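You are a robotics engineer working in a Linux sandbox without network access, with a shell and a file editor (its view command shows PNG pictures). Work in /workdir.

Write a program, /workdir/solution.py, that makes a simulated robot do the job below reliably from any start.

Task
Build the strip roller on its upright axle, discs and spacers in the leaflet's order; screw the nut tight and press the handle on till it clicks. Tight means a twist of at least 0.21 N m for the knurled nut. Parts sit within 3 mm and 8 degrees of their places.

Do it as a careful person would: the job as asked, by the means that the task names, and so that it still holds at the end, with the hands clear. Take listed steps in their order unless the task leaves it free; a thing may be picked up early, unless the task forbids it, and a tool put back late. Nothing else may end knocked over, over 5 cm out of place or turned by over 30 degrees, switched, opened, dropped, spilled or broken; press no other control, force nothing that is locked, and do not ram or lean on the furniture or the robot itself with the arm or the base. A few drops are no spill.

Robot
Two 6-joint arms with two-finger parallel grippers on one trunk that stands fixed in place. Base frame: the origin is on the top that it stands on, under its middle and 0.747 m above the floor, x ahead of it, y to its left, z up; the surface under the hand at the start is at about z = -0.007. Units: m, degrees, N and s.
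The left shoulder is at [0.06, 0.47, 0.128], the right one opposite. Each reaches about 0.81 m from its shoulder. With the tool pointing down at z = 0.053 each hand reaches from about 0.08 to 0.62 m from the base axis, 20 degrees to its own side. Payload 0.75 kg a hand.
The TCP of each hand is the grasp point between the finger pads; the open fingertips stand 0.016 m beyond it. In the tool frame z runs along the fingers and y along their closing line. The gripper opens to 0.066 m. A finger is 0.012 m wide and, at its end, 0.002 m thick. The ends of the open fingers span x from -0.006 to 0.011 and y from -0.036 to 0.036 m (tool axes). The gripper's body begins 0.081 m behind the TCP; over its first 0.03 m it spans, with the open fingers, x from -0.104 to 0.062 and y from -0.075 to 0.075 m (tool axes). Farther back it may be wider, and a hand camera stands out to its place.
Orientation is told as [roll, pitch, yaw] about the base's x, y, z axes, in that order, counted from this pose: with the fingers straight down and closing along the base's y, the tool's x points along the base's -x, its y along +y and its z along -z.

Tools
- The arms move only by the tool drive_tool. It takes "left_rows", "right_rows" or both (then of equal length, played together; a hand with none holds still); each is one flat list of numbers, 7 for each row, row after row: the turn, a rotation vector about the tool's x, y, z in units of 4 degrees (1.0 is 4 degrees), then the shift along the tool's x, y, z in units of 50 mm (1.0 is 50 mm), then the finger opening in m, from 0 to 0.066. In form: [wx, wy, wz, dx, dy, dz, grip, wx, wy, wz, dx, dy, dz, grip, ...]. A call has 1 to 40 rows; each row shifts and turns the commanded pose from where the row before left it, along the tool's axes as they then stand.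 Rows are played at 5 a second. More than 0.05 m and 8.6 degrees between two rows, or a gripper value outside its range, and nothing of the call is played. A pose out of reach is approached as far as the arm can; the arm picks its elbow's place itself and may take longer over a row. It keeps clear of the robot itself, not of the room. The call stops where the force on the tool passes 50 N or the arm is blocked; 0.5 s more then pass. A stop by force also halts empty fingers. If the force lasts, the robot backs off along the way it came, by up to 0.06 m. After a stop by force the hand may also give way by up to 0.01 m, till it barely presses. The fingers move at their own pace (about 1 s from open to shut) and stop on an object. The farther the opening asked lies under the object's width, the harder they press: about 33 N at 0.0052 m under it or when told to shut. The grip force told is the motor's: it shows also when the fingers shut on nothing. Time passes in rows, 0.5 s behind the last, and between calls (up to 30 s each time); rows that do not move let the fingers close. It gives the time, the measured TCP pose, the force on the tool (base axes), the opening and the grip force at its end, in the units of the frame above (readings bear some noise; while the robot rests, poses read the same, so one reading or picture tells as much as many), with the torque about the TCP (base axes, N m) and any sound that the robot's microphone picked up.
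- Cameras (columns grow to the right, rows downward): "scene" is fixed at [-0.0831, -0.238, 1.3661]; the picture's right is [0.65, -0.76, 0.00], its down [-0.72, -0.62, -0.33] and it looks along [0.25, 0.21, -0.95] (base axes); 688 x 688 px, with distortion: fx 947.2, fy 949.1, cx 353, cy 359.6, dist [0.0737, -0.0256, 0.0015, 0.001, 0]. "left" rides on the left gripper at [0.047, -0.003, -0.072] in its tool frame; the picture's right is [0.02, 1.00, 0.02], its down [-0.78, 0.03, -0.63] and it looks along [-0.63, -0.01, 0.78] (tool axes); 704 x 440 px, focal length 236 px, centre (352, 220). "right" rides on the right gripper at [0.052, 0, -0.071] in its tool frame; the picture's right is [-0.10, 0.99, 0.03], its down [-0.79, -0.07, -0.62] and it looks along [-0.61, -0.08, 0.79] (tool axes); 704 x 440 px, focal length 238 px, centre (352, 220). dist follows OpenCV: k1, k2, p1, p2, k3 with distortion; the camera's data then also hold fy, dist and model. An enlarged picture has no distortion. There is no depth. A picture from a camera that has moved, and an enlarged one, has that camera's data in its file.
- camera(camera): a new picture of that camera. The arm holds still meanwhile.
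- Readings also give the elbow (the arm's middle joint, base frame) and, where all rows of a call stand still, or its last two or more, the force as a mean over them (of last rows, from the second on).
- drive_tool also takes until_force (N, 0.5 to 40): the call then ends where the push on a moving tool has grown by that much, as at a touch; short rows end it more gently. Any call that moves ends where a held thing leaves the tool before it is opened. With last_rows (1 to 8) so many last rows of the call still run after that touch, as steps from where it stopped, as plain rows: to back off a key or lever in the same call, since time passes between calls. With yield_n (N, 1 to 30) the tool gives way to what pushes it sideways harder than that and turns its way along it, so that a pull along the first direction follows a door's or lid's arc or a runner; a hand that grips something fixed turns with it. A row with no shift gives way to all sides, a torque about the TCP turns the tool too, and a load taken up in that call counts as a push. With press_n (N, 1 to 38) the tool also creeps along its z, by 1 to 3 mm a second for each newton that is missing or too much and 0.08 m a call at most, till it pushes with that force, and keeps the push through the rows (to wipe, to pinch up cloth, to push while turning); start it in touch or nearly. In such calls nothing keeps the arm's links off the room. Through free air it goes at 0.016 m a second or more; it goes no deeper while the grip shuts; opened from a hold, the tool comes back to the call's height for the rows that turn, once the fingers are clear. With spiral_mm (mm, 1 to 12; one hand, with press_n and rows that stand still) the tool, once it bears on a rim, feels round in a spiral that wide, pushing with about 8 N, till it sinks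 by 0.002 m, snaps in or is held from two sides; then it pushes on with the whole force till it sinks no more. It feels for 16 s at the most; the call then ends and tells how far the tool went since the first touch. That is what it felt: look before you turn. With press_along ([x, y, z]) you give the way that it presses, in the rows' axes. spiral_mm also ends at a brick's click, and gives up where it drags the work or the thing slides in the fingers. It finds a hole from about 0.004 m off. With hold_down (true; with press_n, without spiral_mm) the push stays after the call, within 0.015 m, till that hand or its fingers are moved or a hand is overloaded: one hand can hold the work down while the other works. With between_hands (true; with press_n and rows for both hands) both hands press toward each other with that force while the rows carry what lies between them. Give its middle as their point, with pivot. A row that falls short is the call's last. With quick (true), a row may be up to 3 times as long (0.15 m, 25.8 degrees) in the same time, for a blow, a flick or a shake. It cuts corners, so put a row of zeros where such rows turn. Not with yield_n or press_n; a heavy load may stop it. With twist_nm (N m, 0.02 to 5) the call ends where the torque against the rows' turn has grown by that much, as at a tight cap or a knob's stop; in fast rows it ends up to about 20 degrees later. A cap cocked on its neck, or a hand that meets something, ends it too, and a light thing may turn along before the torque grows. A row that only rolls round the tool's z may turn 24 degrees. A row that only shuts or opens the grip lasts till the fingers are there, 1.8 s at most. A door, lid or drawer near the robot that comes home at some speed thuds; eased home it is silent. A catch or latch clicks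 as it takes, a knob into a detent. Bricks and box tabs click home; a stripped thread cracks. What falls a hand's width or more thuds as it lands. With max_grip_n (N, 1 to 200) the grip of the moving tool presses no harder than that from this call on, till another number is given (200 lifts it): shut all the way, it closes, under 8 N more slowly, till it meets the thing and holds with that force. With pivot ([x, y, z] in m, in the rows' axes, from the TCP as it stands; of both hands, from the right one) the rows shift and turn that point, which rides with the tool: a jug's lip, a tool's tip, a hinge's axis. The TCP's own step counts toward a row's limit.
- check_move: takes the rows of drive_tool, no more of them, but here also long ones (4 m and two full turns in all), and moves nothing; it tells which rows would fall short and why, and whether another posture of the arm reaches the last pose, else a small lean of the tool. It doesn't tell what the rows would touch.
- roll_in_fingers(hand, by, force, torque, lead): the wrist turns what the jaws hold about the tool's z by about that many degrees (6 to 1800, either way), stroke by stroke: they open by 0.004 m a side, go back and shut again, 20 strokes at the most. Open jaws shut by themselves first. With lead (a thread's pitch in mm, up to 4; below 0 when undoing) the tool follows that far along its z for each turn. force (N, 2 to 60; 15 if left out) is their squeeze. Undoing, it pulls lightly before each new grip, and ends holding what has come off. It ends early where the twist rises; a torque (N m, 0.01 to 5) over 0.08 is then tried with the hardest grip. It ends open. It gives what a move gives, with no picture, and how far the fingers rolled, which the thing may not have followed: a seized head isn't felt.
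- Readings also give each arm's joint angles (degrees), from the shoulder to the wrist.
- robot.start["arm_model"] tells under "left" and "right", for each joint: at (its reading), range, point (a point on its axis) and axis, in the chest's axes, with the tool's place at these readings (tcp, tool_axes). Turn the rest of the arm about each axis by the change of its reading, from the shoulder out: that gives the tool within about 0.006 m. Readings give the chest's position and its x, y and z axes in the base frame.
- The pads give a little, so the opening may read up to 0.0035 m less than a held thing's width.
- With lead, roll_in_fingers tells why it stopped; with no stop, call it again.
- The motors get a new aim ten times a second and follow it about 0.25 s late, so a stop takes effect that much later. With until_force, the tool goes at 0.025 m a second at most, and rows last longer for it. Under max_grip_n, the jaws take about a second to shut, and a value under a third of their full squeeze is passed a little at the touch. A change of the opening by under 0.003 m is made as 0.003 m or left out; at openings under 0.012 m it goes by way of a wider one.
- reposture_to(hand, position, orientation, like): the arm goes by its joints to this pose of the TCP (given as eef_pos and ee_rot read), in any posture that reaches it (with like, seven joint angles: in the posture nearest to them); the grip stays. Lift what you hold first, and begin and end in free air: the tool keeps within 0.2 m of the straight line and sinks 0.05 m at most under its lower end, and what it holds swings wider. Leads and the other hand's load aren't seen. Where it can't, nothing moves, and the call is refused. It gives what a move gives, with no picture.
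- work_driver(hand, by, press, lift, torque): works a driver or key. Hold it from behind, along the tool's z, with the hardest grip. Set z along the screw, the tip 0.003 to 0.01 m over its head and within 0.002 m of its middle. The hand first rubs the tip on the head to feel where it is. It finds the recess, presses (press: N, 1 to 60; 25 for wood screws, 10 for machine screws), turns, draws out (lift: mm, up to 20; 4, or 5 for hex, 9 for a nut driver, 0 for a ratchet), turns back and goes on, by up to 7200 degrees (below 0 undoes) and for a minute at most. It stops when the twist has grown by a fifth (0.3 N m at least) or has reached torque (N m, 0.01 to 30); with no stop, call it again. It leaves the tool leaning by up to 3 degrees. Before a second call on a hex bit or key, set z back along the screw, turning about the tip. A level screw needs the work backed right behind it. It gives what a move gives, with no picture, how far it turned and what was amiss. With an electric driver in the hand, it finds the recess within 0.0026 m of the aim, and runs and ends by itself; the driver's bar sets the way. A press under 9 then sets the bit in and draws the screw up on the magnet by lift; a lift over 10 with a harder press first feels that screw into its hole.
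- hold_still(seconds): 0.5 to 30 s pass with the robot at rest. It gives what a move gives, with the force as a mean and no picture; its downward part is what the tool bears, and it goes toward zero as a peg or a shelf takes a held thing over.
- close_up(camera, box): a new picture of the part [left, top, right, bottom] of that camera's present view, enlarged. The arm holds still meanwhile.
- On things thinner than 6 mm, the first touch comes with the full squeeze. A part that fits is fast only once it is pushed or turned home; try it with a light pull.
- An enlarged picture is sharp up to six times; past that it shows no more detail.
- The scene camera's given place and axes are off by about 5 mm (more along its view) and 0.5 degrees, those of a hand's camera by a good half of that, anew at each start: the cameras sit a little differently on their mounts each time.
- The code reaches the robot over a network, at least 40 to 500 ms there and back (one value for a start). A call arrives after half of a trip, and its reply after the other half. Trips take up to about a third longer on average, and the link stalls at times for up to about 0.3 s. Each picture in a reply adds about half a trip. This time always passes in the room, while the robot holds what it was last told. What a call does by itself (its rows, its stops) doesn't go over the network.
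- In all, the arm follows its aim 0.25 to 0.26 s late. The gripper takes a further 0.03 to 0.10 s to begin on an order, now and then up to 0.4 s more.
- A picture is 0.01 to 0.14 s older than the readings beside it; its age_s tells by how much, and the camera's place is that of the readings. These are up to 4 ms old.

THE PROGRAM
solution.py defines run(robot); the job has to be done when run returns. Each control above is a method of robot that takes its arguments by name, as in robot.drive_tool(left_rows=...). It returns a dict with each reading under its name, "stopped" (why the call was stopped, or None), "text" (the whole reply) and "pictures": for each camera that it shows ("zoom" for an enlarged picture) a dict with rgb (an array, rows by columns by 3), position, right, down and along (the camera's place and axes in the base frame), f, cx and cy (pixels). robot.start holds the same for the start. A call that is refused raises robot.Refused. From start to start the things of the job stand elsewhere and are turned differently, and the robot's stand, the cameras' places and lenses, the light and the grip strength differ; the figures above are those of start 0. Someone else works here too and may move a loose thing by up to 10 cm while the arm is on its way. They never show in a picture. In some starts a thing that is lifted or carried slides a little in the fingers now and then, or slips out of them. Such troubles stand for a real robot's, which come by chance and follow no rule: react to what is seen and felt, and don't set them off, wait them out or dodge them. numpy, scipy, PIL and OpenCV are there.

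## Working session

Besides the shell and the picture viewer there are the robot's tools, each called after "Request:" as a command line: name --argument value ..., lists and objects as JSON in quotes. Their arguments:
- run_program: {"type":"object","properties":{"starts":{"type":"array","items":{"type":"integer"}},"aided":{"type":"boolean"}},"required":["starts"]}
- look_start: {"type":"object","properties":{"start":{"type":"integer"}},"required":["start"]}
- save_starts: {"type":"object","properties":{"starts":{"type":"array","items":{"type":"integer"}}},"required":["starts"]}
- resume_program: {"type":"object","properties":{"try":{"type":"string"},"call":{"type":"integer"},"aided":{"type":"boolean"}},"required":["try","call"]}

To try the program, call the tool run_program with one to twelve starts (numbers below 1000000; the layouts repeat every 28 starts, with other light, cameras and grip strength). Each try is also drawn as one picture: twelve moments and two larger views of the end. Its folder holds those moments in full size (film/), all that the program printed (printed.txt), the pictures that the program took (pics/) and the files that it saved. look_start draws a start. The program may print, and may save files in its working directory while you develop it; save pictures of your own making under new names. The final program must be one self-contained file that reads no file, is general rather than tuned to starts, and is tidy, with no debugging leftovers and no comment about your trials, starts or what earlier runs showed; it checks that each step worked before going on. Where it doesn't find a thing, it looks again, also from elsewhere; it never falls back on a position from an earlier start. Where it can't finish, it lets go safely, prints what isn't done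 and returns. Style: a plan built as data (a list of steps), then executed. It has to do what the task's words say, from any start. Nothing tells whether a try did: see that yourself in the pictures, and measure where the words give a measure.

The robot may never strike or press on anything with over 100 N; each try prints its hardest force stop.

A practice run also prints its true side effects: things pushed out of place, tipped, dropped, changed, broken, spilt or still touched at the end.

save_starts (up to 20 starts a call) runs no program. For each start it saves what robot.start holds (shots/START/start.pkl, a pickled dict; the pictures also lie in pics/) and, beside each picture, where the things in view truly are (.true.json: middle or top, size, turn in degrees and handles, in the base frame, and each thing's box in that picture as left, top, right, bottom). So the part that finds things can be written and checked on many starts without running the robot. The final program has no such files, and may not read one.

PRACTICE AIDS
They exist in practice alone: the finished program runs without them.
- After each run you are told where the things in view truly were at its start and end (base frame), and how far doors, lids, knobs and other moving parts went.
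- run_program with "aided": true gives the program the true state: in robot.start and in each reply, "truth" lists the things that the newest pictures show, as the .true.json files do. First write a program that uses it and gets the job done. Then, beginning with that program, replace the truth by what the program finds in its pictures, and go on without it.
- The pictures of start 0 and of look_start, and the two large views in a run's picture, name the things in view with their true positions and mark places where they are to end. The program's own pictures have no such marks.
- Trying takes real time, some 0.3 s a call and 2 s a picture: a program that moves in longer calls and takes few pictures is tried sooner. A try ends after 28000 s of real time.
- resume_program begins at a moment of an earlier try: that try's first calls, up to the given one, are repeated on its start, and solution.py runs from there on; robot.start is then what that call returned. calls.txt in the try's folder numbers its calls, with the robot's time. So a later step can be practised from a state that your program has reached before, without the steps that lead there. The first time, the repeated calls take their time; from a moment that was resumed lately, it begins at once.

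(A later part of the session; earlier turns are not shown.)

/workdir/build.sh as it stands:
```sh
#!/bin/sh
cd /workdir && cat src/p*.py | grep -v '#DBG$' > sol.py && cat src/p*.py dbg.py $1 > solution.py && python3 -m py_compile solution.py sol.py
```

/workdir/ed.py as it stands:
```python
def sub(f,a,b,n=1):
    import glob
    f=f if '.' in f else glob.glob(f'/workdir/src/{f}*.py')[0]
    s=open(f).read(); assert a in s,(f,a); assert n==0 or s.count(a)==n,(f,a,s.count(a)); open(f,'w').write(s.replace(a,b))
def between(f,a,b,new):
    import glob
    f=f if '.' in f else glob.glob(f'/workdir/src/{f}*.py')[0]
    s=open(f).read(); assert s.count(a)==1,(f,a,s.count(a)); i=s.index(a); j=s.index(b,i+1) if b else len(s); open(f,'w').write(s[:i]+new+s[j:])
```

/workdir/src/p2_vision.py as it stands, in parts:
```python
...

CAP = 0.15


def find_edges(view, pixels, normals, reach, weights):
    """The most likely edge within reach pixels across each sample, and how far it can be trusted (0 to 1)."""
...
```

```bash
cd /workdir && cat src/p7_handling.py
```

```text
# ----------------------------------------------------------------------------- finding stray parts

RESTING = np.array([np.eye(3)] + [lying(yaw) for yaw in np.arange(0, 180, 10) * DEG])
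TILTED = np.array([about(2, yaw) @ about(1, tilt) for tilt in np.arange(15, 76, 15) * DEG
                   for yaw in np.linspace(0, 2 * np.pi, int(24 * np.sin(tilt)), endpoint=False)])
ANY_WAY = np.vstack([RESTING, TILTED])
LEDGES = (0.0, 0.01, 0.022, STAND_BLOCK[2])  # the heights of what a part may have come to rest on


class Searching(Workplace):
    """Finds parts that have been moved or have fallen."""

    def half_height(self, kind):
        return self.map.scale * SHAPES[kind].height / 2

    def vacant(self, places):
        """Whether places are on the table, and apart from the axle and from the middle of any known part."""
        taken = np.array([self.axle.foot] + [part.p for part in self.map.loose()])
        return on_table(places) & (cKDTree(taken[:, :2]).query(places[..., :2])[0] > 0.019)

    def stray_rings(self, view, kind):
        """Poses in which a picture shows an upright part that is not on the map, with their scores."""
        scale, top = self.map.scale, self.map.rest_height(kind) + self.half_height(kind)
        rings = ring_candidates(view, [(kind, scale, top + ledge) for ledge in LEDGES])
        return ranked((p, np.eye(3), score) for _, _, p, score in rings
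                      if self.vacant(p) and has_colour(view, kind, scale, p))

    def search(self, kind, last_seen=None):
        """Looks for a part where the fixed camera hints at one, where it was last seen, and then all over."""
        self.park()
        height, rings, hints = self.map.rest_height(kind), [], []
        for view, earlier in zip(self.scene_views(), self.overview):
            snap('scene', view)  #DBG
            rings += self.stray_rings(view, kind)
            for area in changed_areas(view, earlier, height):
                hints += seek_part([view], kind, self.map.scale, area[self.vacant(area)], RESTING)
        last_seen = np.r_[(self.axle.stand if last_seen is None else last_seen)[:2], height]
        hints = ranked((p, R, score - norm(p - last_seen)) for p, R, score in hints if score > 0.4)
        say('search', kind, *[[(p[:2] * 1e3, round(float(score), 2)) for p, _, score in ranked(h)[:3]] for h in (rings, hints)])  #DBG
        spots = [p for p, _, _ in ranked(rings)[:8] + hints[:1]] + [last_seen] + [p for p, _, _ in hints[1:6]]
        spots += sorted(box_points([0.1, -0.4, height], [0.55, 0.5, height], 0.115), key=lambda p: norm(p - last_seen))
        for k, spot in enumerate(spots):
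            if all(norm(spot - other) > 0.03 for other in spots[:k]) and self.inspect(kind, spot):
                return
        raise Trouble(f"a {kind} is nowhere to be seen")

    def fit_stray(self, views, kind, poses):
        """The best fit begun at any of the poses. A part is taken to lie level unless it clearly does not."""
        p, R, support = fit_closely(views, kind, self.map.scale, poses, np.eye(3) * 0.01, np.eye(3) * 0.2)
        level = np.eye(3) if abs(R[2, 2]) > 0.7 else lying(bearing_of(R[:, 2]))
        resting = fit_closely(views, kind, self.map.scale, [(p, level)] * bool(poses), np.eye(3) * 0.01, [0.2 * Z])
        p, R, support = resting if resting[2] > support - 0.08 else (p, R, support)
        return p, R, support * (Part(kind, p, R).points(self.map.scale)[:, 2].min() > self.map.table - 0.012)

    def spot_stray(self, view, kind, spot):
        """The pose near a spot in which one picture shows a part best, and the share of its edges found."""
        best = self.fit_stray([view], kind, self.stray_rings(view, kind)[:3])
        if best[2] < 0.75:
            level = np.r_[spot[:2], self.map.rest_height(kind)] + box_points([-0.06, -0.06, 0], [0.06, 0.06, 0], 0.003)
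            places = np.vstack([level[self.vacant(level)] + ledge * Z for ledge in LEDGES])
            poses = seek_part([view], kind, self.map.scale, places, ANY_WAY, 6)
            best = best_of([best, self.fit_stray([view], kind, poses)])
        return best

    def inspect(self, kind, spot):
        """Looks closely for a part near a spot, and puts it on the map if two pictures agree on it."""
        scale = self.map.scale
        hand = self.go_to_see(self.hands, spot, 0.22, lambda sight, _: -sight[:, 2], 0.07)
        if not hand:
            return False
        views = [hand.look(around(spot, 0.085))]
        p, R, support = self.spot_stray(views[0], kind, spot)
        snap('seek', views[0], kind=kind, p=p, R=R, scale=scale, spot=spot); say('  seek', spot * 1e3, p * 1e3, R[:, 2] * 100, support)  #DBG
        if support < 0.6:
            return False
        ray = unit(p - views[0].c)
        if not self.go_to_see([hand], p, 0.16, lambda sight, _: 0.3 * abs(sight @ R[:, 2]) - abs(sight @ ray - 0.8), 0.04):
            return False
        views.append(hand.look(around(p, 0.06)))
        places = p + box_points([-0.0025, -0.0025, -0.02], [0.0025, 0.0025, 0.02], 0.0025) @ swing(Z, ray).T
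        p, R, support = self.fit_stray(views, kind, [(p, R)] + seek_part(views, kind, scale, places, ANY_WAY, 5))
        for view in views: snap('found', view, kind=kind, p=p, R=R, scale=scale)  #DBG
        say('  found', p * 1e3, R[:, 2] * 100, support)  #DBG
        if support < 0.68 or not self.vacant(p):
            return False
        on_peg = kind == "disc" and abs(p[2] - self.map.rest_height(kind, True)) < 0.003 and has_peg(views[0], p)
        self.map.parts.append(Part(kind, p, R, on_peg))
        return True


# ----------------------------------------------------------------------------- picking and placing

LEANS = np.arange(-35, 46, 5) * DEG
BEST_LEAN = 35 * DEG
ALL_ROUND = np.arange(0, 360, 10) * DEG
QUARTERS = np.arange(0, 360, 90) * DEG
PLAYS = (0.018, 0.010)  # how much wider than a part the fingers open, as a rule and where room is short
LEAST_MERIT = 0.002
HOPELESS = -0.03
CLEAR_FIT = 0.92


@dataclass
class Load:
    """A part's pose in the axes of the tool that holds it."""
    kind: str
    scale: float
    p: np.ndarray
    R: np.ndarray

    def points(self):
        return self.scale * SHAPES[self.kind].surface @ self.R.T + self.p

    def tool_pose(self, p, R):
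        """Where the tool stands when the part has this pose."""
        return p - R @ self.R.T @ self.p, R @ self.R.T

    def part_pose(self, p, R):
        """Where the part is when the tool has this pose."""
        return p + R @ self.p, R @ self.R


@dataclass
class Grasp:
    hand: Hand
    part: Part
    yaw: float
    lean: float
    opening: float
    merit: float


def strain(q):
    """A small cost, comparable with metres of clearance, for stretched or twisted postures."""
    stretch = np.maximum(60 * DEG - q[..., 2], 0) + np.maximum(35 * DEG - q[..., 4], 0)
    return 0.012 * stretch + 0.001 * q[..., 3] ** 2 + 0.0002 * q[..., 5] ** 2


def merit_of(hand, q, obstacles, width):
    """The worst of the room less the strain along the first axis of an array of joint angles."""
    return np.min(np.minimum(obstacles.clearance(hand, q, fine=True, width=width), 0.02) - strain(q), axis=0)


def grasp_headings(part):
    """The headings from which a part can be taken, in groups that give the same hold on it."""
    if abs(part.R[2, 2]) < 0.99:
        return bearing_of(part.R[:, 2]) + QUARTERS[::2, None]
    return [bearing_of(part.R[:, 0]) + QUARTERS if SHAPES[part.kind].square else ALL_ROUND]


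class Handling(Searching):
    """Picks parts up, keeps track of them in the hand, and sets them down."""

    def __init__(self, robot):
        super().__init__(robot)
        self.tried = []
        self.lost = []

    def opening_for(self, kind, play=PLAYS[0]):
        return min(OPEN, 2 * self.map.scale * SHAPES[kind].radius + play)

    def grasp_pose(self, part, yaw, lean):
        """The tool's pose with the pads on a part and the fingertips just off what it rests on."""
        floor = part.p[2] - 0.009 if part.on_peg else max(part.points(self.map.scale)[:, 2].min(), self.map.table)
        height = max(part.p[2] - floor, 0.008)
        depth = min((height - 0.0015 - 0.0045 * abs(np.sin(lean))) / np.cos(lean), 0.011)
        R = attitude(yaw, lean)
        return np.r_[part.p[:2], floor + height] - R @ (TIP + 0.003 * X - depth * Z), R

    def load_of(self, part, p, R):
        """A part's pose in a tool at this pose. Of a ring, the face toward the wrist counts as its top."""
        axes = R.T @ part.R
        flip = axes[2, 2] > 0 and not SHAPES[part.kind].square
        return Load(part.kind, self.map.scale, R.T @ (part.p - p) * [1, 0, 1], axes @ FLIP if flip else axes)

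    def best_turn(self, hand, load, target, obstacles):
        """Of the axes that a held part may have at its target, the easiest for the arm, and their merit."""
        places, turns = target
        merits = merit_of(hand, hand.inverse(*load.tool_pose(places[:, None], turns)), obstacles,
                          self.opening_for(load.kind))
        return turns[merits.argmax()], merits.max()

    def best_grasp(self, parts, target):
        """The way to take one of the parts that leaves the most room, both there and at its target.

        Parts near the axle come first, as the growing stack leaves less and less room for them.
        """
        best = Grasp(None, None, 0.0, 0.0, OPEN, -0.5)
        for play, part in itertools.product(PLAYS, sorted(parts, key=lambda part: norm(part.p - self.axle.stand))):
            if best.merit > (7 if part.on_peg else 3) * LEAST_MERIT:
                break
            obstacles, opening = self.obstacles(without=part), self.opening_for(part.kind, play)
            for lean, hand, yaws in itertools.product(LEANS[::-1], self.hands, grasp_headings(part)):
                cost = 0.01 * abs(lean - BEST_LEAN) * part.upright + 0.001 * (hand is not self.active)
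                cost += (PLAYS[0] - play) / 2
                p, R = self.grasp_pose(part, yaws, lean)
                approach = np.linspace(hand.inverse(p, R), hand.inverse(*hand.hover(p, R)), 3)
                merits = merit_of(hand, approach, obstacles, opening) - cost
                for old in self.tried:
                    merits -= 0.003 * (norm(old.part.p - part.p) < 0.01) * (np.abs(wrap(yaws - old.yaw)) < 0.5)
                k = merits.argmax()
                if merits[k] > best.merit:
                    there = self.best_turn(hand, self.load_of(part, p[k], R[k]), target, obstacles)[1] - cost
                    if there > best.merit:
                        best = Grasp(hand, part, yaws[k], lean, opening, min(merits[k], there))
        return best

    def check_place(self, hand, part):
        """Looks at a loose part, updates its place, and gives the picture."""
        shape, scale = SHAPES[part.kind], self.map.scale
        view = hand.look(around(part.p, np.hypot(shape.radius, shape.height / 2) + 0.014))
        freedom = np.diag([0.003, 0.003, 0.0002]), [] if part.upright and not shape.square else [0.1 * Z]
        fits = [fit_closely([view], part.kind, scale, [(part.p, part.R)], *freedom)]
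        if fits[0][2] < CLEAR_FIT:
            places = part.p + box_points([-0.012, -0.012, 0], [0.012, 0.012, 0], 0.0015)
            poses = seek_part([view], part.kind, scale, places, about(2, [-0.15, 0, 0.15]) @ part.R)
            fits.append(fit_closely([view], part.kind, scale, poses, *freedom))
        p, R, support = best_of(fits)
        snap('place', view, kind=part.kind, p=p, R=R, scale=scale); say('  place', (p - part.p) * 1e3, support)  #DBG
        if support < 0.55:
            part.there = False
            self.lost.append((part.kind, part.p))
            raise Trouble(f"the {part.kind} is no longer where it was")
        part.p, part.R = p, R
        return view

    def descend(self, hand, p, R, pause=0.012):
        """From hovering, brings the tool down to a pose, with a pause to aim at the given height over it."""
        hand.move(p + (pause + 0.002) * Z, R)
        hand.settle(p + pause * Z, R, [0.002, 0.002, 0.005])
        hand.move(p + 0.003 * Z, R)
        hand.settle(p, R, [0.0012, 0.0012, 0.0008])

    def pick(self, grasp):
        hand, part = grasp.hand, grasp.part
        say('pick', part.kind, part.p * 1e3, hand.name, grasp.yaw / DEG, grasp.lean / DEG, round(grasp.opening * 1e3), grasp.merit * 1e3)  #DBG
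        self.tried.append(grasp)
        hand.opening = grasp.opening
        self.travel(hand, hand.inverse(*hand.hover(*self.grasp_pose(part, grasp.yaw, grasp.lean))))
        self.check_place(hand, part)
        p, R = self.grasp_pose(part, grasp.yaw, grasp.lean)
        self.descend(hand, p, R, max(np.ptp(part.points(self.map.scale)[:, 2]), 0.012))
        self.check_place(hand, part)
        say('  at', (hand.pose[0] - p) * 1e3, hand.force)  #DBG
        if norm(self.grasp_pose(part, grasp.yaw, grasp.lean)[0] - hand.pose[0]) > 0.004:
            raise Trouble(f"the fingers did not get around the {part.kind}")
        load = self.load_of(part, *hand.pose)
        hand.grip(0.0)
        hand.load, part.there = load, False
        hand.move(p + 0.025 * Z, R, speed=0.15)
        hand.move(*hand.hover(p, R))
        self.check_load(hand)

    def feel_load(self, hand):
        """Whether the fingers still hold their part; if not, it is noted as lost."""
        load = hand.load
        if load and (hand.opening > 0 or hand.width < load.scale * SHAPES[load.kind].radius):
            self.lost.append((load.kind, hand.pose[0]))
            hand.load = None
        return hand.load is not None

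    def check_load(self, hand):
        """Looks at the part in the hand, and updates its pose there."""
        load = hand.load
        if not self.feel_load(hand):
            raise Trouble(f"the {load.kind} is not in the hand")
        tcp, axes = hand.pose
        view = hand.look((load.points() + 0.008 * unit(load.points() - load.p)) @ axes.T + tcp)
        tcp, axes = hand.pose
        p, R = load.part_pose(tcp, axes)
        freedom = (axes * [0.002, 0.0005, 0.002]).T, [0.2 * axes[:, 1], 0.03 * np.cross(axes[:, 1], R[:, 2])]
        fits = [fit_closely([view], load.kind, load.scale, [(p, R)], *freedom)]
        if fits[0][2] < CLEAR_FIT:
            places = p + box_points([-0.012, 0, -0.012], [0.012, 0, 0.012], 0.002) @ axes.T
            turns = rot(np.outer(np.arange(-40, 41, 8) * DEG, axes[:, 1])) @ R
            poses = seek_part([view], load.kind, load.scale, places, [R])
            poses += seek_part([view], load.kind, load.scale, places, turns, 3)
            fits.append(fit_closely([view], load.kind, load.scale, poses, *freedom))
        before = p, R  #DBG
        p, R, support = max(fits, key=lambda fit: fit[2] - 0.3 * norm(rotvec(fit[1] @ R.T)) - 10 * norm(fit[0] - p))
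        snap('load', view, kind=load.kind, p=p, R=R, scale=load.scale)  #DBG
        say('  load', (p - before[0]) @ axes * 1e3, rotvec(R @ before[1].T) @ axes / DEG, support, hand.width * 1e3)  #DBG
        if support > 0.5:
            load.p, load.R = axes.T @ (p - tcp), axes.T @ R

    def free_spots(self, kind):
        """Poses in which a part can rest on the table with room around it, those between the arms first."""
        spots = box_points([0.16, -0.25, self.map.table], [0.46, 0.3, self.map.table], 0.02)
        room = self.obstacles().distance(spots + 0.01 * Z)
        scores = 3 * room - np.max([norm(spots - hand.shoulder) for hand in self.hands], axis=0)
        for _ in range(6):
            spot = spots[np.argmax(np.where(room > 0.05, scores, -np.inf))]
            scores[norm(spots - spot) < 0.07] = -np.inf
            if SHAPES[kind].square:
                for yaw in ALL_ROUND[::3]:
                    yield Part(kind, spot + self.map.scale * SHAPES[kind].radius * Z, lying(yaw))
            else:
                yield Part(kind, spot + self.half_height(kind) * Z)

    @staticmethod
    def table_target(part):
        yaws = QUARTERS if SHAPES[part.kind].square else ALL_ROUND
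        return part.p + np.outer([0, 0.05], Z), part.R @ about(2, yaws)

    def set_down(self, hand, spots):
        """Sets the held part down in the first of the poses that the hand can reach."""
        obstacles = self.obstacles()
        for part in spots:
            turn, merit = self.best_turn(hand, hand.load, self.table_target(part), obstacles)
            if merit > 0:
                break
        else:
            raise Trouble(f"there is no room to set the {hand.load.kind} down")
        say('set down', part.kind, part.p * 1e3, merit * 1e3)  #DBG
        self.travel(hand, hand.inverse(*hand.load.tool_pose(part.p + 0.05 * Z, turn)))
        self.check_load(hand)
        self.descend(hand, *hand.load.tool_pose(part.p + 0.001 * Z, turn))
        hand.grip(self.opening_for(part.kind))
        hand.load = None
        self.map.parts.append(part)
        hand.move(*hand.hover(*hand.pose))

    def empty_hands(self):
        hand = self.active
        if hand and self.feel_load(hand):
            self.set_down(hand, self.free_spots(hand.load.kind))

    def find_lost(self):
        while self.lost:
            self.search(*self.lost.pop())
```

```bash
cd /workdir && cat src/p8_assembly.py; cat dbg.py xf.py
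```

```text
# ----------------------------------------------------------------------------- the job

THREAD_PITCH = 0.0012
STROKE_STEP = 4 * DEG
RUNNING_GRIP = 16
SNUG_TWIST = 0.13
LEAST_TWIST, AMPLE_TWIST, MOST_TWIST = 0.23, 0.32, 0.38
PRESS_FORCES = (8, 14, 20, 25, 30, 34, 38, 41)
SLACK = {"nut": 0.025, "handle": 0.018}  # how far over their seats these may stand before they are fastened


class Assembly(Handling):
    """The steps of the job. Each raises Trouble unless it has worked, and can then be tried again."""

    def __init__(self, robot):
        super().__init__(robot)
        self.misses = 0

    # Fetching a part

    def axle_target(self, kind):
        """The places that a part has to reach at the axle, and the axes that it may have there."""
        axle = self.axle
        lowest = max(-0.045, axle.levels[-1] + 0.01 - axle.length)
        places = axle.tip + self.half_height(kind) * Z + np.vstack([circle(0.02, 0.025, 4), lowest * Z])
        return places, axle.axes @ about(2, QUARTERS if SHAPES[kind].square else ALL_ROUND)

    def find_bore(self, part):
        """Looks at the handle's ends, and turns its axes so that the bore is at their lower end."""
        for end in (-1, 1, -1, 1):
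            out = end * part.R[:, 2]
            hand = self.go_to_see(self.hands, part.p + self.half_height(part.kind) * out, 0.14,
                                  lambda sight, _: np.where(sight @ out < -0.45, -sight @ (out + Z), -np.inf))
            if hand:
                view = self.check_place(hand, part)
                face = part.p + end * self.half_height(part.kind) * part.R[:, 2]
                darkness = bore_darkness(view, self.map.scale, face, part.R)
                say('bore', end, darkness)  #DBG
                if not 0.1 < darkness < 0.25:
                    part.R = part.R if (darkness > 0.1) == (end < 0) else part.R @ FLIP
                    return
        raise Trouble("the handle's bore is not to be seen")

    def fetch(self, kind):
        """Gives a hand that holds a part of this kind so that it can put it on the axle."""
        target, hand = self.axle_target(kind), self.active
        if hand and hand.load:
            self.check_load(hand)
            if self.best_turn(hand, hand.load, target, self.obstacles())[1] > 0 and self.misses % 4 < 3:
                return hand
            self.misses += 1
            self.set_down(hand, self.free_spots(kind))
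        if not self.map.loose(kind):
            self.search(kind)
        if kind == "handle":
            self.find_bore(self.map.loose(kind)[0])
        grasp = self.best_grasp(self.map.loose(kind), target)
        if grasp.merit < 3 * LEAST_MERIT:
            self.move_aside(self.map.loose(kind), max(grasp.merit + LEAST_MERIT, HOPELESS))
            grasp = self.best_grasp(self.map.loose(kind), target)
        if grasp.merit < HOPELESS:
            raise Trouble(f"no hand can take a {kind} to the axle")
        self.pick(grasp)
        return grasp.hand

    def move_aside(self, parts, least):
        """Moves one of some like parts to where it is easier to take to the axle, if that gains more than least."""
        kind, best = parts[0].kind, None
        for spot in self.free_spots(kind):
            onward = self.best_grasp([spot], self.axle_target(kind)).merit
            if onward > least:
                grasp = self.best_grasp(parts, self.table_target(spot))
                merit = min(onward, grasp.merit + 0.1 * onward)
                if merit > least:
                    best, least = (grasp, spot), merit
            if least > 5 * LEAST_MERIT:
                break
        if best:
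            self.pick(best[0])
            self.set_down(best[0].hand, itertools.chain([best[1]], self.free_spots(kind)))

    def hemmed_in(self, part):
        """Whether a part will be hard to take once the axle is full."""
        target = self.table_target(next(self.free_spots(part.kind)))
        stack, self.axle.stack = self.axle.stack, ["disc"] * int(SHAFT_LENGTH / SHAPES["disc"].height)
        merit = self.best_grasp([part], target).merit
        self.axle.stack = stack
        return merit < LEAST_MERIT

    def make_room_around(self, _axle):
        """Moves the parts away that the growing stack would shut in."""
        self.empty_hands()
        self.find_lost()
        for part in sorted(self.map.loose(), key=lambda part: -norm(part.p - self.axle.stand)):
            if not part.on_peg and norm(part.p - self.axle.stand) < 0.12 and self.hemmed_in(part):
                self.move_aside([part], HOPELESS)

    # Putting it on the axle

    def on_axle(self, hand, height, turn):
        """The tool's pose with its part on the axle's line, the part's lower face that far over the tip."""
        up = self.axle.up
        middle = self.axle.tip + np.multiply.outer(height + self.half_height(hand.load.kind), up)
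        return hand.load.tool_pose(middle, swing(turn[:, 2], up) @ turn)

    def viewpoint(self, hand, p, R, side):
        """Joint angles to one side of a pose over the axle, at which the camera sees the axle's thread."""
        level = np.array([side * R[:, 1], np.cross(R[:, 1], Z), Z])
        offsets = box_points([0.01, -0.06, -0.06], [0.06, 0.04, 0.02], 0.01)
        places = p + offsets @ level
        q, thread = hand.inverse(places, R), self.axle.tip - np.outer([0.003, 0.012, 0.022], Z)
        good = hand.has_in_view((thread - places[:, None]) @ R).all(axis=1) & (self.obstacles().clearance(hand, q) > 0.018)
        return q[good][np.argsort(norm((offsets[good] - 0.038 * X) * [2, 1, 1]))[:1]]

    def line_up(self, hand):
        """Looks at the axle from two sides, and brings the held part right over its tip."""
        axle = self.axle
        turn = self.best_turn(hand, hand.load, self.axle_target(hand.load.kind), self.obstacles())[0]
        views = []
        for side in (1, -1):
            for q in self.viewpoint(hand, *self.on_axle(hand, 0.025, turn), side):
                self.travel(hand, q, CLOSE_BY if views else FAR_ROUND)
                views += [hand.look(around(axle.tip - 0.02 * Z, 0.035))] + ([] if axle.stack else [hand.look()])
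        before = axle.tip  #DBG
        found = bool(views) and any(axle.fit(views, reach) > 0.5 for reach in (0.004, 0.008, 0.014)[:1 if axle.stack else 3])
        for view in views: snap('axle', view, foot=axle.foot, tip=axle.tip)  #DBG
        say('  axle', found, len(views), (axle.tip - before) * 1e3, axle.tip * 1e3, axle.up[:2] / DEG)  #DBG
        if not found and not axle.stack:
            raise Trouble("the axle's tip is not to be seen")
        self.travel(hand, hand.inverse(*self.on_axle(hand, 0.018, turn)), CLOSE_BY)
        self.check_load(hand)
        return turn

    def thread(self, hand, turn):
        """Lowers the held part over the tip, and on as far as the hand can go with it."""
        axle, load = self.axle, hand.load
        aside = 0.0015 * heading(2.4 * self.misses) * (self.misses > 1)
        (above, below), R = self.on_axle(hand, np.array([0.004, -0.012]), turn)
        hand.settle(above + aside, R, [0.0007, 0.0007, 0.002])
        hand.heard_click = False
        hand.move(below + aside, R, speed=0.1, touching=True)
        say('  lower', (hand.pose[0] - below) * 1e3, hand.force, hand.lead / DEG)  #DBG
        self.check_load(hand)
        p, R = load.part_pose(*hand.pose)
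        mouth = p - self.half_height(load.kind) * R[:, 2] - axle.tip
        if mouth[2] > -0.005 or norm(mouth[:2]) > 0.005 or angle_between(R[:, 2], axle.up) > 15 * DEG:
            self.misses += 1
            raise Trouble(f"the {load.kind} did not go over the axle's tip")
        heights = np.linspace(-0.012, axle.levels[-1] + 0.001 - axle.length, 60)
        path = hand.inverse(*self.on_axle(hand, heights, turn))
        room = Obstacles(axle.tip[None], -1.0).clearance(hand, path, fine=True, width=OPEN)
        room = np.minimum(room, self.obstacles(axle=False).clearance(hand, path, fine=True))
        p, R = hand.forward(path[np.sum(np.minimum.accumulate(room[1:]) > 0.012)])
        for _ in range(3):
            if not hand.move(p, R, speed=0.2, touching=True, until_force=18):
                break
        say('  lower', (axle.tip - load.part_pose(p, R)[0])[2] * 1e3, (hand.pose[0] - p) * 1e3, hand.force, hand.lead / DEG)  #DBG

    def way_out(self, hand, p, R):
        """The place to which open fingers can draw back in a straight line from around the axle."""
        back = -unit((R[:, 2] - 0.2 * R[:, 0]) * [1, 1, 0])
        places = p + np.array([[0.06, 0.01], [0.045, 0.005], [0.015, 0.05], [-0.055, 0.01], [0, 0.012]]) @ [back, Z]
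        q = hand.inverse(np.linspace(p, places, 4)[1:], R)
        room = self.obstacles(axle=False).clearance(hand, q).min(axis=0)
        return places[np.argmax(np.minimum(room, 0.012))]

    def back_off(self, hand, kind):
        """Opens the fingers and takes them away from the axle."""
        hand.load = None
        hand.relax()
        hand.grip(self.opening_for(kind))
        hand.move(self.way_out(hand, *hand.pose), hand.pose[1])

    def sight_on_axle(self, hand, kind, seat, slack=0.0):
        """How far over a given seat a hand's camera sees a part on the axle, or None if it sees none."""
        axle, shape = self.axle, SHAPES[kind]
        seat = seat + self.half_height(kind) * axle.up
        view = hand.look(around(seat + slack / 2 * Z, np.hypot(shape.radius, shape.height / 2) + 0.008 + slack / 2))
        places = seat + box_points(-0.002 * Z, (0.002 + slack) * Z, 0.002)
        turns = axle.axes @ about(2, np.arange(-40, 50, 10) * DEG if shape.square else [0])
        poses = [seek_part([view], kind, axle.scale, place[None], turns)[0] for place in places]
        p, R, support = fit_closely([view], kind, axle.scale, poses, np.diag([0.001, 0.001, 0.002]), [0.1 * Z] * shape.square)
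        snap('seat', view, kind=kind, p=p, R=R, scale=axle.scale, seat=seat); say('  seat', (p - seat) * 1e3, support, rotvec(R @ axle.axes.T)[2] / DEG)  #DBG
        *aside, rise = p - seat
        return rise if support > 0.55 and norm(aside) < 0.005 and -0.0035 < rise < 0.0035 + slack else None

    def take_note_of(self, kind, hand=None):
        """Whether the next part has come to rest on the axle; if so, it is counted in."""
        axle, slack = self.axle, SLACK.get(kind, 0.0)
        for _ in range(3):
            hand = hand or self.go_to_see(self.hands, axle.top + self.half_height(kind) * Z, 0.15,
                                          lambda sight, _: -np.abs(sight[:, 2] + 0.45), 0.045)
            rise = self.sight_on_axle(hand, kind, axle.top, slack) if hand else None
            if rise is not None:
                correction = axle.gap + (0.0 if slack else 0.4 * rise)
                axle.foot, axle.tip = axle.foot + correction * Z, axle.tip + correction * Z
                axle.stack.append(kind)
                axle.gap, self.misses, self.tried = rise if slack else 0.0, 0, []
                return True
            hand = None
        return False

    def comb_axle(self, kind):
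        """Runs the fingers down both sides of the thread, in case a part hangs askew on it."""
        axle, obstacles, width = self.axle, self.obstacles(axle=False), 0.018
        lowest = max(-0.045, axle.levels[-1] + 2 * self.half_height(kind) + 0.012 - axle.length)
        R = attitude(ALL_ROUND, BEST_LEAN)
        p = axle.tip + np.outer([max(lowest, 0) + 0.04, lowest], axle.up)[:, None] - R @ (TIP + 0.003 * X)
        merits = np.array([merit_of(hand, hand.inverse(p, R), obstacles, width) for hand in self.hands])
        hand, k = self.hands[merits.max(axis=1).argmax()], merits.max(axis=0).argmax()
        hand.opening = width
        self.travel(hand, hand.inverse(p[0, k], R[k]))
        hand.settle(p[0, k], R[k], [0.001, 0.001, 0.003])
        hand.move(p[1, k], R[k], speed=0.1, touching=True, until_force=15)
        hand.move(p[0, k], R[k], speed=0.2)

    def slide_on(self, kind):
        if any(lost == kind and norm((p - self.axle.tip)[:2]) < 0.04 for lost, p in self.lost[-1:]):
            for combed in (False, True):
                if self.take_note_of(kind):
                    self.lost.pop()
                    return
                if not combed:
                    self.comb_axle(kind)
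        self.find_lost()
        hand = self.fetch(kind)
        self.thread(hand, self.line_up(hand))
        self.lost.append((kind, self.axle.tip))
        self.back_off(hand, kind)
        if not self.take_note_of(kind, hand):
            raise Trouble(f"the {kind} is not to be seen on its seat")
        self.lost.pop()

    # Fastening

    def stroke_poses(self, yaws, lean):
        """The tool's poses as it follows the nut from one heading through the others."""
        nut = Part("nut", self.axle.top + (0.0015 - self.half_height("nut")) * Z)
        p, R = self.grasp_pose(nut, yaws, lean)
        return p + np.outer((yaws - yaws[0]) / (2 * np.pi) * THREAD_PITCH, Z), R

    def widest_stroke(self):
        """The hand, headings and lean with which the nut can be turned farthest in one go."""
        obstacles, strokes = self.obstacles(axle=False), []
        for hand, lean in itertools.product(self.hands, LEANS[LEANS >= 0]):
            yaws = bearing_of(self.axle.tip - hand.shoulder) + np.arange(160 * DEG, -161 * DEG, -STROKE_STEP)
            q = hand.inverse(*self.stroke_poses(yaws, lean))
            runs, count = ndimage.label((obstacles.clearance(hand, q) > 0.015) & (q[:, 2] > 45 * DEG))
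            strokes += [(hand, yaws[runs == k + 1], lean) for k in range(count)]
        if not any(len(stroke[1]) > 5 for stroke in strokes):
            raise Trouble("no hand has room to turn the nut")
        return max(strokes, key=lambda stroke: len(stroke[1]))

    def strokes(self, kind, count, short=False):
        """Sets the open fingers around the nut time after time; yields the hand and a clockwise stroke."""
        axle = self.axle
        hand, yaws, lean = self.widest_stroke()
        say('strokes', hand.name, yaws[[0, -1]] / DEG, lean / DEG)  #DBG
        p, R = self.stroke_poses(yaws, lean)
        hand.opening, middle = self.opening_for(kind), len(yaws) // 2
        self.travel(hand, hand.inverse(self.way_out(hand, p[middle], R[middle]), R[middle]))
        self.descend(hand, p[middle], R[middle])
        yaws = yaws[middle - 2:middle + 11] if short else yaws
        for _ in range(count):
            path = hand.inverse(*self.stroke_poses(yaws, lean))
            hand.follow(path[norm(path - hand.q).argmin()::-1], speed=1.3)
            rise = self.sight_on_axle(hand, kind, axle.top - 2 * self.half_height(kind) * axle.up)
            axle.gap += -THREAD_PITCH * np.ptp(yaws) / (2 * np.pi) if rise is None else rise
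            p, R = self.stroke_poses(yaws, lean)
            hand.settle(p[0], R[0], [0.002, 0.002, 0.0015])
            yield hand, hand.inverse(p, R)
            hand.grip(self.opening_for(kind))

    def screw_down(self, kind):
        """Runs the nut down its thread with a light grip, till it is snug or sinks no more."""
        gaps = []
        for hand, path in self.strokes(kind, 30):
            gaps += [self.axle.gap] * len(path)
            a_turn = int(2 * np.pi / STROKE_STEP)
            if len(gaps) > a_turn + len(path) and gaps[-1] > gaps[-a_turn - len(path)] - THREAD_PITCH / 3:
                break
            hand.grip(0.0, RUNNING_GRIP)
            if hand.follow(path, speed=1.3, touching=True, twist_nm=SNUG_TWIST):
                break
            say('stroke', self.axle.gap * 1e3, hand.width * 1e3, (hand.pose[0] - hand.forward(path[-1])[0]) * 1e3, hand.force, hand.torque * 100, tru(self.robot, 'nut'))  #DBG
        self.back_off(hand, kind)
        if self.axle.gap > 0.003:
            raise Trouble(f"the {kind} has not run down its thread")

    def twists(self, hand, path):
        """Makes a stroke step by step, and yields the twist about the axle that is read after each."""
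        for q in path[1:]:
            hand.follow([q], touching=True)
            yield (hand.torque + np.cross(hand.pose[0] - self.axle.top, hand.force)) @ self.axle.up

    def tighten(self, kind):
        """Turns the nut with a firm grip till it has held against an ample twist in two strokes."""
        strokes = self.strokes(kind, 16, short=True)
        friction, held = np.median(list(self.twists(*next(strokes)))), [0.0]
        for hand, path in strokes:
            hand.grip(0.0)
            twists = np.zeros(0)
            for twist in self.twists(hand, path):
                twists = np.append(twists, twist - friction)
                if twists[-1] > MOST_TWIST or np.sum(twists > SNUG_TWIST) > 6:  # by then the pads are slipping
                    break
            say('tight', friction * 100, twists * 100, hand.width * 1e3, hand.force, tru(self.robot, 'nut'))  #DBG
            held = sorted(held + [twists.max()])
            if held[-2] > AMPLE_TWIST:
                break
        self.back_off(hand, kind)
        if held[-2] < LEAST_TWIST:
            raise Trouble(f"the {kind} does not get tight")

    def press_pose(self):
        """The hand and pose that put the shut fingertips on the handle, in the arm's stiffest plane."""
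        obstacles, choices = self.obstacles(axle=False), []
        for hand, lean in itertools.product(self.hands, np.arange(10, 66, 5) * DEG):
            R = attitude(bearing_of(self.axle.top - hand.shoulder), lean)
            p = self.axle.top - R @ (TIP + 0.007 * X)
            merit = merit_of(hand, hand.inverse(p + np.outer([0, 0.035], Z), R), obstacles, 0.0)
            choices.append((merit - 0.005 * abs(lean - BEST_LEAN), hand, p, R))
        return max(choices, key=lambda choice: choice[0])[1:]

    def press_home(self, kind):
        """Presses on the handle harder and harder till it clicks."""
        if any(hand.heard_click for hand in self.hands) and self.axle.gap < 0.003:
            return
        hand, p, R = self.press_pose()
        hand.opening, hand.heard_click = 0.0, False
        self.travel(hand, hand.inverse(p + 0.035 * Z, R))
        hand.settle(p + 0.006 * Z, R, [0.001, 0.001, 0.002])
        hand.move(p - 0.004 * Z, R, speed=0.1, touching=True)
        say('press', hand.name, hand.q / DEG, (hand.pose[0] - p) * 1e3, hand.force)  #DBG
        extra = np.zeros(3)
        for force in PRESS_FORCES:
            drift = hand.pose[0] - p
            if hand.heard_click or norm(drift[:2]) > 0.009 or -drift[2] > self.axle.gap + 0.008 or norm(hand.force) > 44:
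                break
            hand.push(p + drift[2] * Z, R, extra - force * Z)
            extra += 0.4 * np.clip(hand.force - force * Z, -6, 6)
            say('push', force, (hand.pose[0] - p) * 1e3, rotvec(hand.pose[1] @ R.T) / DEG, hand.force, hand.lead / DEG)  #DBG
        hand.relax()
        hand.move(p + 0.035 * Z, R)
        if not hand.heard_click:
            raise Trouble(f"the {kind} did not click")

    # Getting out of trouble

    def recover(self):
        """Takes the working hand out into free air."""
        hand = self.active
        if hand is None:
            return
        hand.relax()
        hand.grip(hand.opening)
        p, R = hand.pose
        at_axle = norm((p - self.axle.tip)[:2]) < 0.03
        if not self.feel_load(hand):
            if at_axle:
                self.back_off(hand, "disc")
            elif p[2] < self.map.table + 0.05:
                hand.move(p + 0.04 * Z, R)
        elif at_axle:
            hand.move(*self.on_axle(hand, 0.025, hand.load.part_pose(p, R)[1]), speed=0.2)

    def leave(self):
        self.empty_hands()
        self.park()


# ----------------------------------------------------------------------------- the plan

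ATTEMPTS = 8


@dataclass(frozen=True)
class Step:
    action: str
    kind: str

    def __str__(self):
        return f"{self.action.replace('_', ' ')} {self.kind}"


def make_plan(spacers):
    rings = ["collar", "disc"] + [kind for spacer in spacers for kind in (spacer, "disc")] + ["collar"]
    return [Step("make_room_around", "axle")] + [Step("slide_on", kind) for kind in rings] + [
        Step("slide_on", "nut"), Step("screw_down", "nut"), Step("tighten", "nut"),
        Step("slide_on", "handle"), Step("press_home", "handle")]


def execute(job, plan, troubles):
    """Carries the steps out in their order; gives those that are left."""
    for done, step in enumerate(plan):
        for _ in range(ATTEMPTS):
            try:
                getattr(job, step.action)(step.kind)
                break
            except troubles as trouble:
                print(f"{step}: {trouble}")
                oops(job)  #DBG
                with contextlib.suppress(*troubles):
                    job.recover()
        else:
            return plan[done:]
        save(job, 't%d' % (21 - len(plan) + done))  #DBG
    return []


def run(robot):
    troubles = (Trouble, robot.Refused)
    for _ in range(2):
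        job = Assembly(robot)
        try:
            job.survey()
            plan = make_plan(job.read_leaflet())
            break
        except troubles as trouble:
            print(f"Looking the table over: {trouble}")
            oops(job)  #DBG
    else:
        print("Not done: the whole roller.")
        return
    left = execute(job, plan, troubles)
    with contextlib.suppress(*troubles):
        job.leave()
    print("Not done: " + ", ".join(map(str, left)) if left else "The strip roller is built.")

import pickle, time, traceback
np.set_printoptions(precision=1,suppress=True,linewidth=200)
LOG=open('log.txt','w') if __name__!='soldbg' else None; SNAP=[]; CALLS=[0,0.0]
def say(*a): print('%d %.0fs'%tuple(CALLS),*[round(float(x),2) if isinstance(x,(float,np.floating)) else x for x in a],file=LOG,flush=True)
def snap(tag,view,**k):
    pic=dict(view.picture); pic['rgb']=cv2.imencode('.png',pic['rgb'])[1]
    with open('snap.pkl','ab') as f: pickle.dump(dict(tag=tag,call=CALLS[0],cam=view.carrier.name,errors=view.carrier.errors.copy(),white=view.carrier.white,width=view.width,pic=pic,**k),f)
class Rec:
    def __init__(s,r): s.r=r; s.truth=[]; s.start=r.start; s.Refused=r.Refused; pickle.dump(dict(r.start),open('start.pkl','wb'))
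    def __getattr__(s,n):
        def f(**k):
            r=getattr(s.r,n)(**k); CALLS[0]+=1; CALLS[1]=r.get('clock',CALLS[1])
            extra=[l for l in r['text'].split('\n') if l and not l.startswith(('left_','right_','chest','clock','left joints','right joints','truth','stops so far'))]
            if n not in('camera','close_up') and (extra or r['stopped']): say(n,extra)
            if 'truth' in r: s.truth=r['truth']
            return r
        return f
class Pk(pickle.Pickler):
    def persistent_id(s,o):
        if isinstance(o,Rec): return 'robot'
        if isinstance(o,type) and globals().get(o.__name__) is o and o.__module__==__name__: return o.__name__
def save(w,name):
    v=w.views
    if name!='s0': w.views=[]
    else:
        for x in v: x.__dict__.pop('tones',None); x.__dict__.pop('fingers',None)
    with open(f'{name}.pkl','wb') as f: Pk(f).dump(w)
    say('saved',name); w.views=v
def restore(path,robot):
    class U(pickle.Unpickler):
        def persistent_load(s,i): return robot if i=='robot' else globals()[i]
    return U(open(path,'rb')).load()
def moved(*a):
    with open('moves.pkl','ab') as f: pickle.dump(a,f)
def oops(w):
    say('EXC',' | '.join(l.strip() for l in traceback.format_exc().split('\n') if not set(l)<=set(' ~^'))[-(250 if 'Trouble' in traceback.format_exc()[-300:] else 700):]); save(w,'exc')
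def resume(robot,run,name):
    robot=Rec(robot); w=restore(f'/workdir/runs/{run}/{name}.pkl',robot)
    for h in w.hands: h.note(robot.start)
    robot.start=pickle.load(open(f'/workdir/runs/{run}/start.pkl','rb')); pickle.dump(robot.start,open('start.pkl','wb'))
    return robot,w
def tru(robot,name):
    T=getattr(robot,'truth',[]); T=T.get('things',[]) if isinstance(T,dict) else T
    return [(t.get('centre'),t.get('yaw',t.get('turn')),t.get('tilt')) for t in T if name in t['name']]

_run=run
def run(robot):
    t=time.time()
    try: _run(Rec(robot))
    except Exception: say('CRASH',traceback.format_exc()[-900:]); raise
    say('finished',time.time()-t,time.process_time())
```

```bash
cd /workdir && python3 - <<'E'
from ed import *
sub('p2','CAP = 0.15\n\n\n','')
E
./build.sh xf.py && cat lg.sh && cat xf.py | head -20
```

```text
#!/bin/sh
# lg.sh RUN lo hi
awk -v a=$2 -v b=$3 '$1>=a && $1<=b' runs/$1/log.txt | grep -v "saved" | sed 's/EXC .*Trouble: /EXC /; s/EXC .*NoWay: /EXC /; s/  */ /g; s/\[ /[/g; s/array//g' | cut -d' ' -f1,3- | cut -c1-${4:-150}

_run=run
def run(robot):
    t=time.time()
    try: _run(Rec(robot))
    except Exception: say('CRASH',traceback.format_exc()[-900:]); raise
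    say('finished',time.time()-t,time.process_time())
```

Request:
run_program --starts '[68,69]' --aided true

```text
start 68: the program ran to its end; ended at 1991 s after 848 calls; force stops 5, the hardest at 51 N; side effects: none; picture: runs/020_start68/film.png
truly, at the start (base frame, m): end collar middle [0.438, 0.15, 0.004], turned 118.0 degrees; fluted disc middle [0.299, 0.389, 0.021], turned 76.0 degrees; wide spacer middle [0.281, 0.247, 0.012], turned 145.0 degrees; fluted disc middle [0.31, 0.468, 0.021], turned -75.0 degrees; narrow spacer middle [0.167, 0.233, 0.006], turned -122.0 degrees; fluted disc middle [0.324, 0.542, 0.021], turned -112.0 degrees; narrow spacer middle [0.227, 0.161, 0.006], turned -11.0 degrees; fluted disc middle [0.377, 0.378, 0.021], turned 88.0 degrees; wide spacer middle [0.382, 0.102, 0.012], turned -15.0 degrees; fluted disc middle [0.391, 0.453, 0.021], turned 79.0 degrees; narrow spacer middle [0.335, 0.328, 0.006], turned 6.0 degrees; fluted disc middle [0.404, 0.53, 0.021], turned -107.0 degrees; narrow spacer middle [0.315, 0.031, 0.006], turned 136.0 degrees; fluted disc middle [0.456, 0.362, 0.021], turned 78.0 degrees; end collar middle [0.248, -0.104, 0.004], turned -96.0 degrees; knurled nut middle [0.399, -0.171, 0.006], turned 158.0 degrees
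truly, at the end (base frame, m): end collar middle [0.358, 0.207, 0.084], turned -156.0 degrees; fluted disc middle [0.358, 0.207, 0.138], turned -55.0 degrees; wide spacer middle [0.358, 0.206, 0.106], turned 60.0 degrees; fluted disc middle [0.358, 0.207, 0.186], turned -10.0 degrees; narrow spacer middle [0.358, 0.207, 0.212], turned 149.0 degrees; fluted disc middle [0.358, 0.207, 0.22], turned 80.0 degrees; fluted disc middle [0.359, 0.206, 0.091], turned 10.0 degrees; wide spacer middle [0.358, 0.207, 0.171], turned -112.0 degrees; fluted disc middle [0.358, 0.207, 0.156], turned -70.0 degrees; fluted disc middle [0.358, 0.207, 0.203], turned 96.0 degrees; narrow spacer middle [0.358, 0.207, 0.194], turned 110.0 degrees; fluted disc middle [0.359, 0.207, 0.121], turned 137.0 degrees; end collar middle [0.358, 0.207, 0.227], turned -44.0 degrees; knurled nut middle [0.358, 0.207, 0.237], turned 15.0 degrees; roller handle middle [0.358, 0.207, 0.276], turned 175.0 degrees; press barrel middle [0.405, -0.327, 0.058], turned -115.0 degrees
slide on narrow spacer: the left hand was stopped: stopped in row 3 (left hand): the force on the tool passed its limit at 51 N (the readings are from after the stop); the commanded pose is now the measured one
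slide on narrow spacer: the left hand was stopped: stopped in row 3 (left hand): the force on the tool passed its limit at 50 N (the readings are from after the stop); the commanded pose is now the measured one
slide on narrow spacer: the left hand was stopped: stopped in row 3 (left hand): the force on the tool passed its limit at 50 N (the readings are from after the stop); the commanded pose is now the measured one
slide on narrow spacer: the left hand was stopped: stopped in row 3 (left hand): the force on the tool passed its limit at 50 N (the readings are from after the stop); the commanded pose is now the measured one
slide on narrow spacer: the left hand was stopped: stopped in row 3 (left hand): the force on the tool passed its limit at 50 N (the readings are from after the stop); the commanded pose is now the measured one
slide on handle: the handle is no longer where it was
The strip roller is built.

start 69: the program ran to its end; ended at 1371 s after 747 calls; force stops 0; side effects: none; picture: runs/020_start69/film.png
truly, at the start (base frame, m): end collar middle [0.223, 0.267, 0.002], turned 150.0 degrees; fluted disc middle [0.317, 0.328, 0.018], turned -84.0 degrees; wide spacer middle [0.236, 0.108, 0.01], turned -144.0 degrees; fluted disc middle [0.319, 0.403, 0.018], turned -118.0 degrees; narrow spacer middle [0.467, -0.065, 0.004], turned -9.0 degrees; fluted disc middle [0.32, 0.48, 0.018], turned 114.0 degrees; narrow spacer middle [0.275, -0.015, 0.004], turned 139.0 degrees; fluted disc middle [0.394, 0.326, 0.018], turned -96.0 degrees; wide spacer middle [0.389, 0.13, 0.01], turned 51.0 degrees; fluted disc middle [0.396, 0.401, 0.018], turned 94.0 degrees; narrow spacer middle [0.078, 0.05, 0.004], turned -57.0 degrees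; fluted disc middle [0.399, 0.477, 0.018], turned 99.0 degrees; narrow spacer middle [0.368, 0.041, 0.004], turned 134.0 degrees; fluted disc middle [0.473, 0.324, 0.018], turned 78.0 degrees; end collar middle [0.161, 0.368, 0.002], turned 160.0 degrees; knurled nut middle [0.267, 0.169, 0.003], turned 43.0 degrees
truly, at the end (base frame, m): end collar middle [0.363, 0.23, 0.08], turned 44.0 degrees; fluted disc middle [0.363, 0.23, 0.116], turned -25.0 degrees; wide spacer middle [0.363, 0.23, 0.165], turned 150.0 degrees; fluted disc middle [0.363, 0.23, 0.179], turned 117.0 degrees; narrow spacer middle [0.363, 0.23, 0.188], turned -5.0 degrees; fluted disc middle [0.363, 0.229, 0.214], turned 167.0 degrees; narrow spacer middle [0.363, 0.23, 0.142], turned 89.0 degrees; fluted disc middle [0.363, 0.23, 0.087], turned -40.0 degrees; wide spacer middle [0.363, 0.23, 0.101], turned -30.0 degrees; fluted disc middle [0.363, 0.23, 0.15], turned 157.0 degrees; narrow spacer middle [0.363, 0.229, 0.205], turned 88.0 degrees; fluted disc middle [0.363, 0.229, 0.197], turned 152.0 degrees; narrow spacer middle [0.363, 0.23, 0.125], turned 62.0 degrees; fluted disc middle [0.363, 0.23, 0.133], turned 92.0 degrees; end collar middle [0.363, 0.229, 0.22], turned 85.0 degrees; knurled nut middle [0.363, 0.23, 0.23], turned 0.0 degrees
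slide on wide spacer: the wide spacer is no longer where it was
The strip roller is built.
```

```bash
cd /workdir && grep -n "EXC" runs/020_start68/log.txt | cut -c1-60; grep -n "tight" runs/020_start6[89]/log.txt | cut -c1-220
```

```text
57:278 680s EXC e} hand was stopped: {reply['stopped']}") | 
62:287 701s EXC e} hand was stopped: {reply['stopped']}") | 
67:296 717s EXC e} hand was stopped: {reply['stopped']}") | 
72:305 739s EXC e} hand was stopped: {reply['stopped']}") | 
77:314 760s EXC e} hand was stopped: {reply['stopped']}") | 
251:782 1844s EXC File "solution.py", line 1890, in find_bor
runs/020_start68/log.txt:246:771 1824s tight 10.03 [39.8] 27.6 [ 4.6 -5.1  1.6] [([0.358, 0.207, 0.237], 17.0, 0)]
runs/020_start68/log.txt:248:778 1835s tight 10.03 [39.9] 27.1 [ 2.1 -2.2  5. ] [([0.358, 0.207, 0.237], 14.0, 0)]
runs/020_start69/log.txt:225:698 1294s tight 11.56 [11.1 23.3 34.3 38.3] 26.6 [-1.4  0.6 -3.7] [([0.363, 0.23, 0.23], 1.0, 0)]
runs/020_start69/log.txt:227:708 1305s tight 11.56 [ 8.2  2.6 17.8 31.3 42.6] 26.6 [ 0.2  0.5 -4.6] [([0.363, 0.23, 0.23], -1.0, 0)]
```

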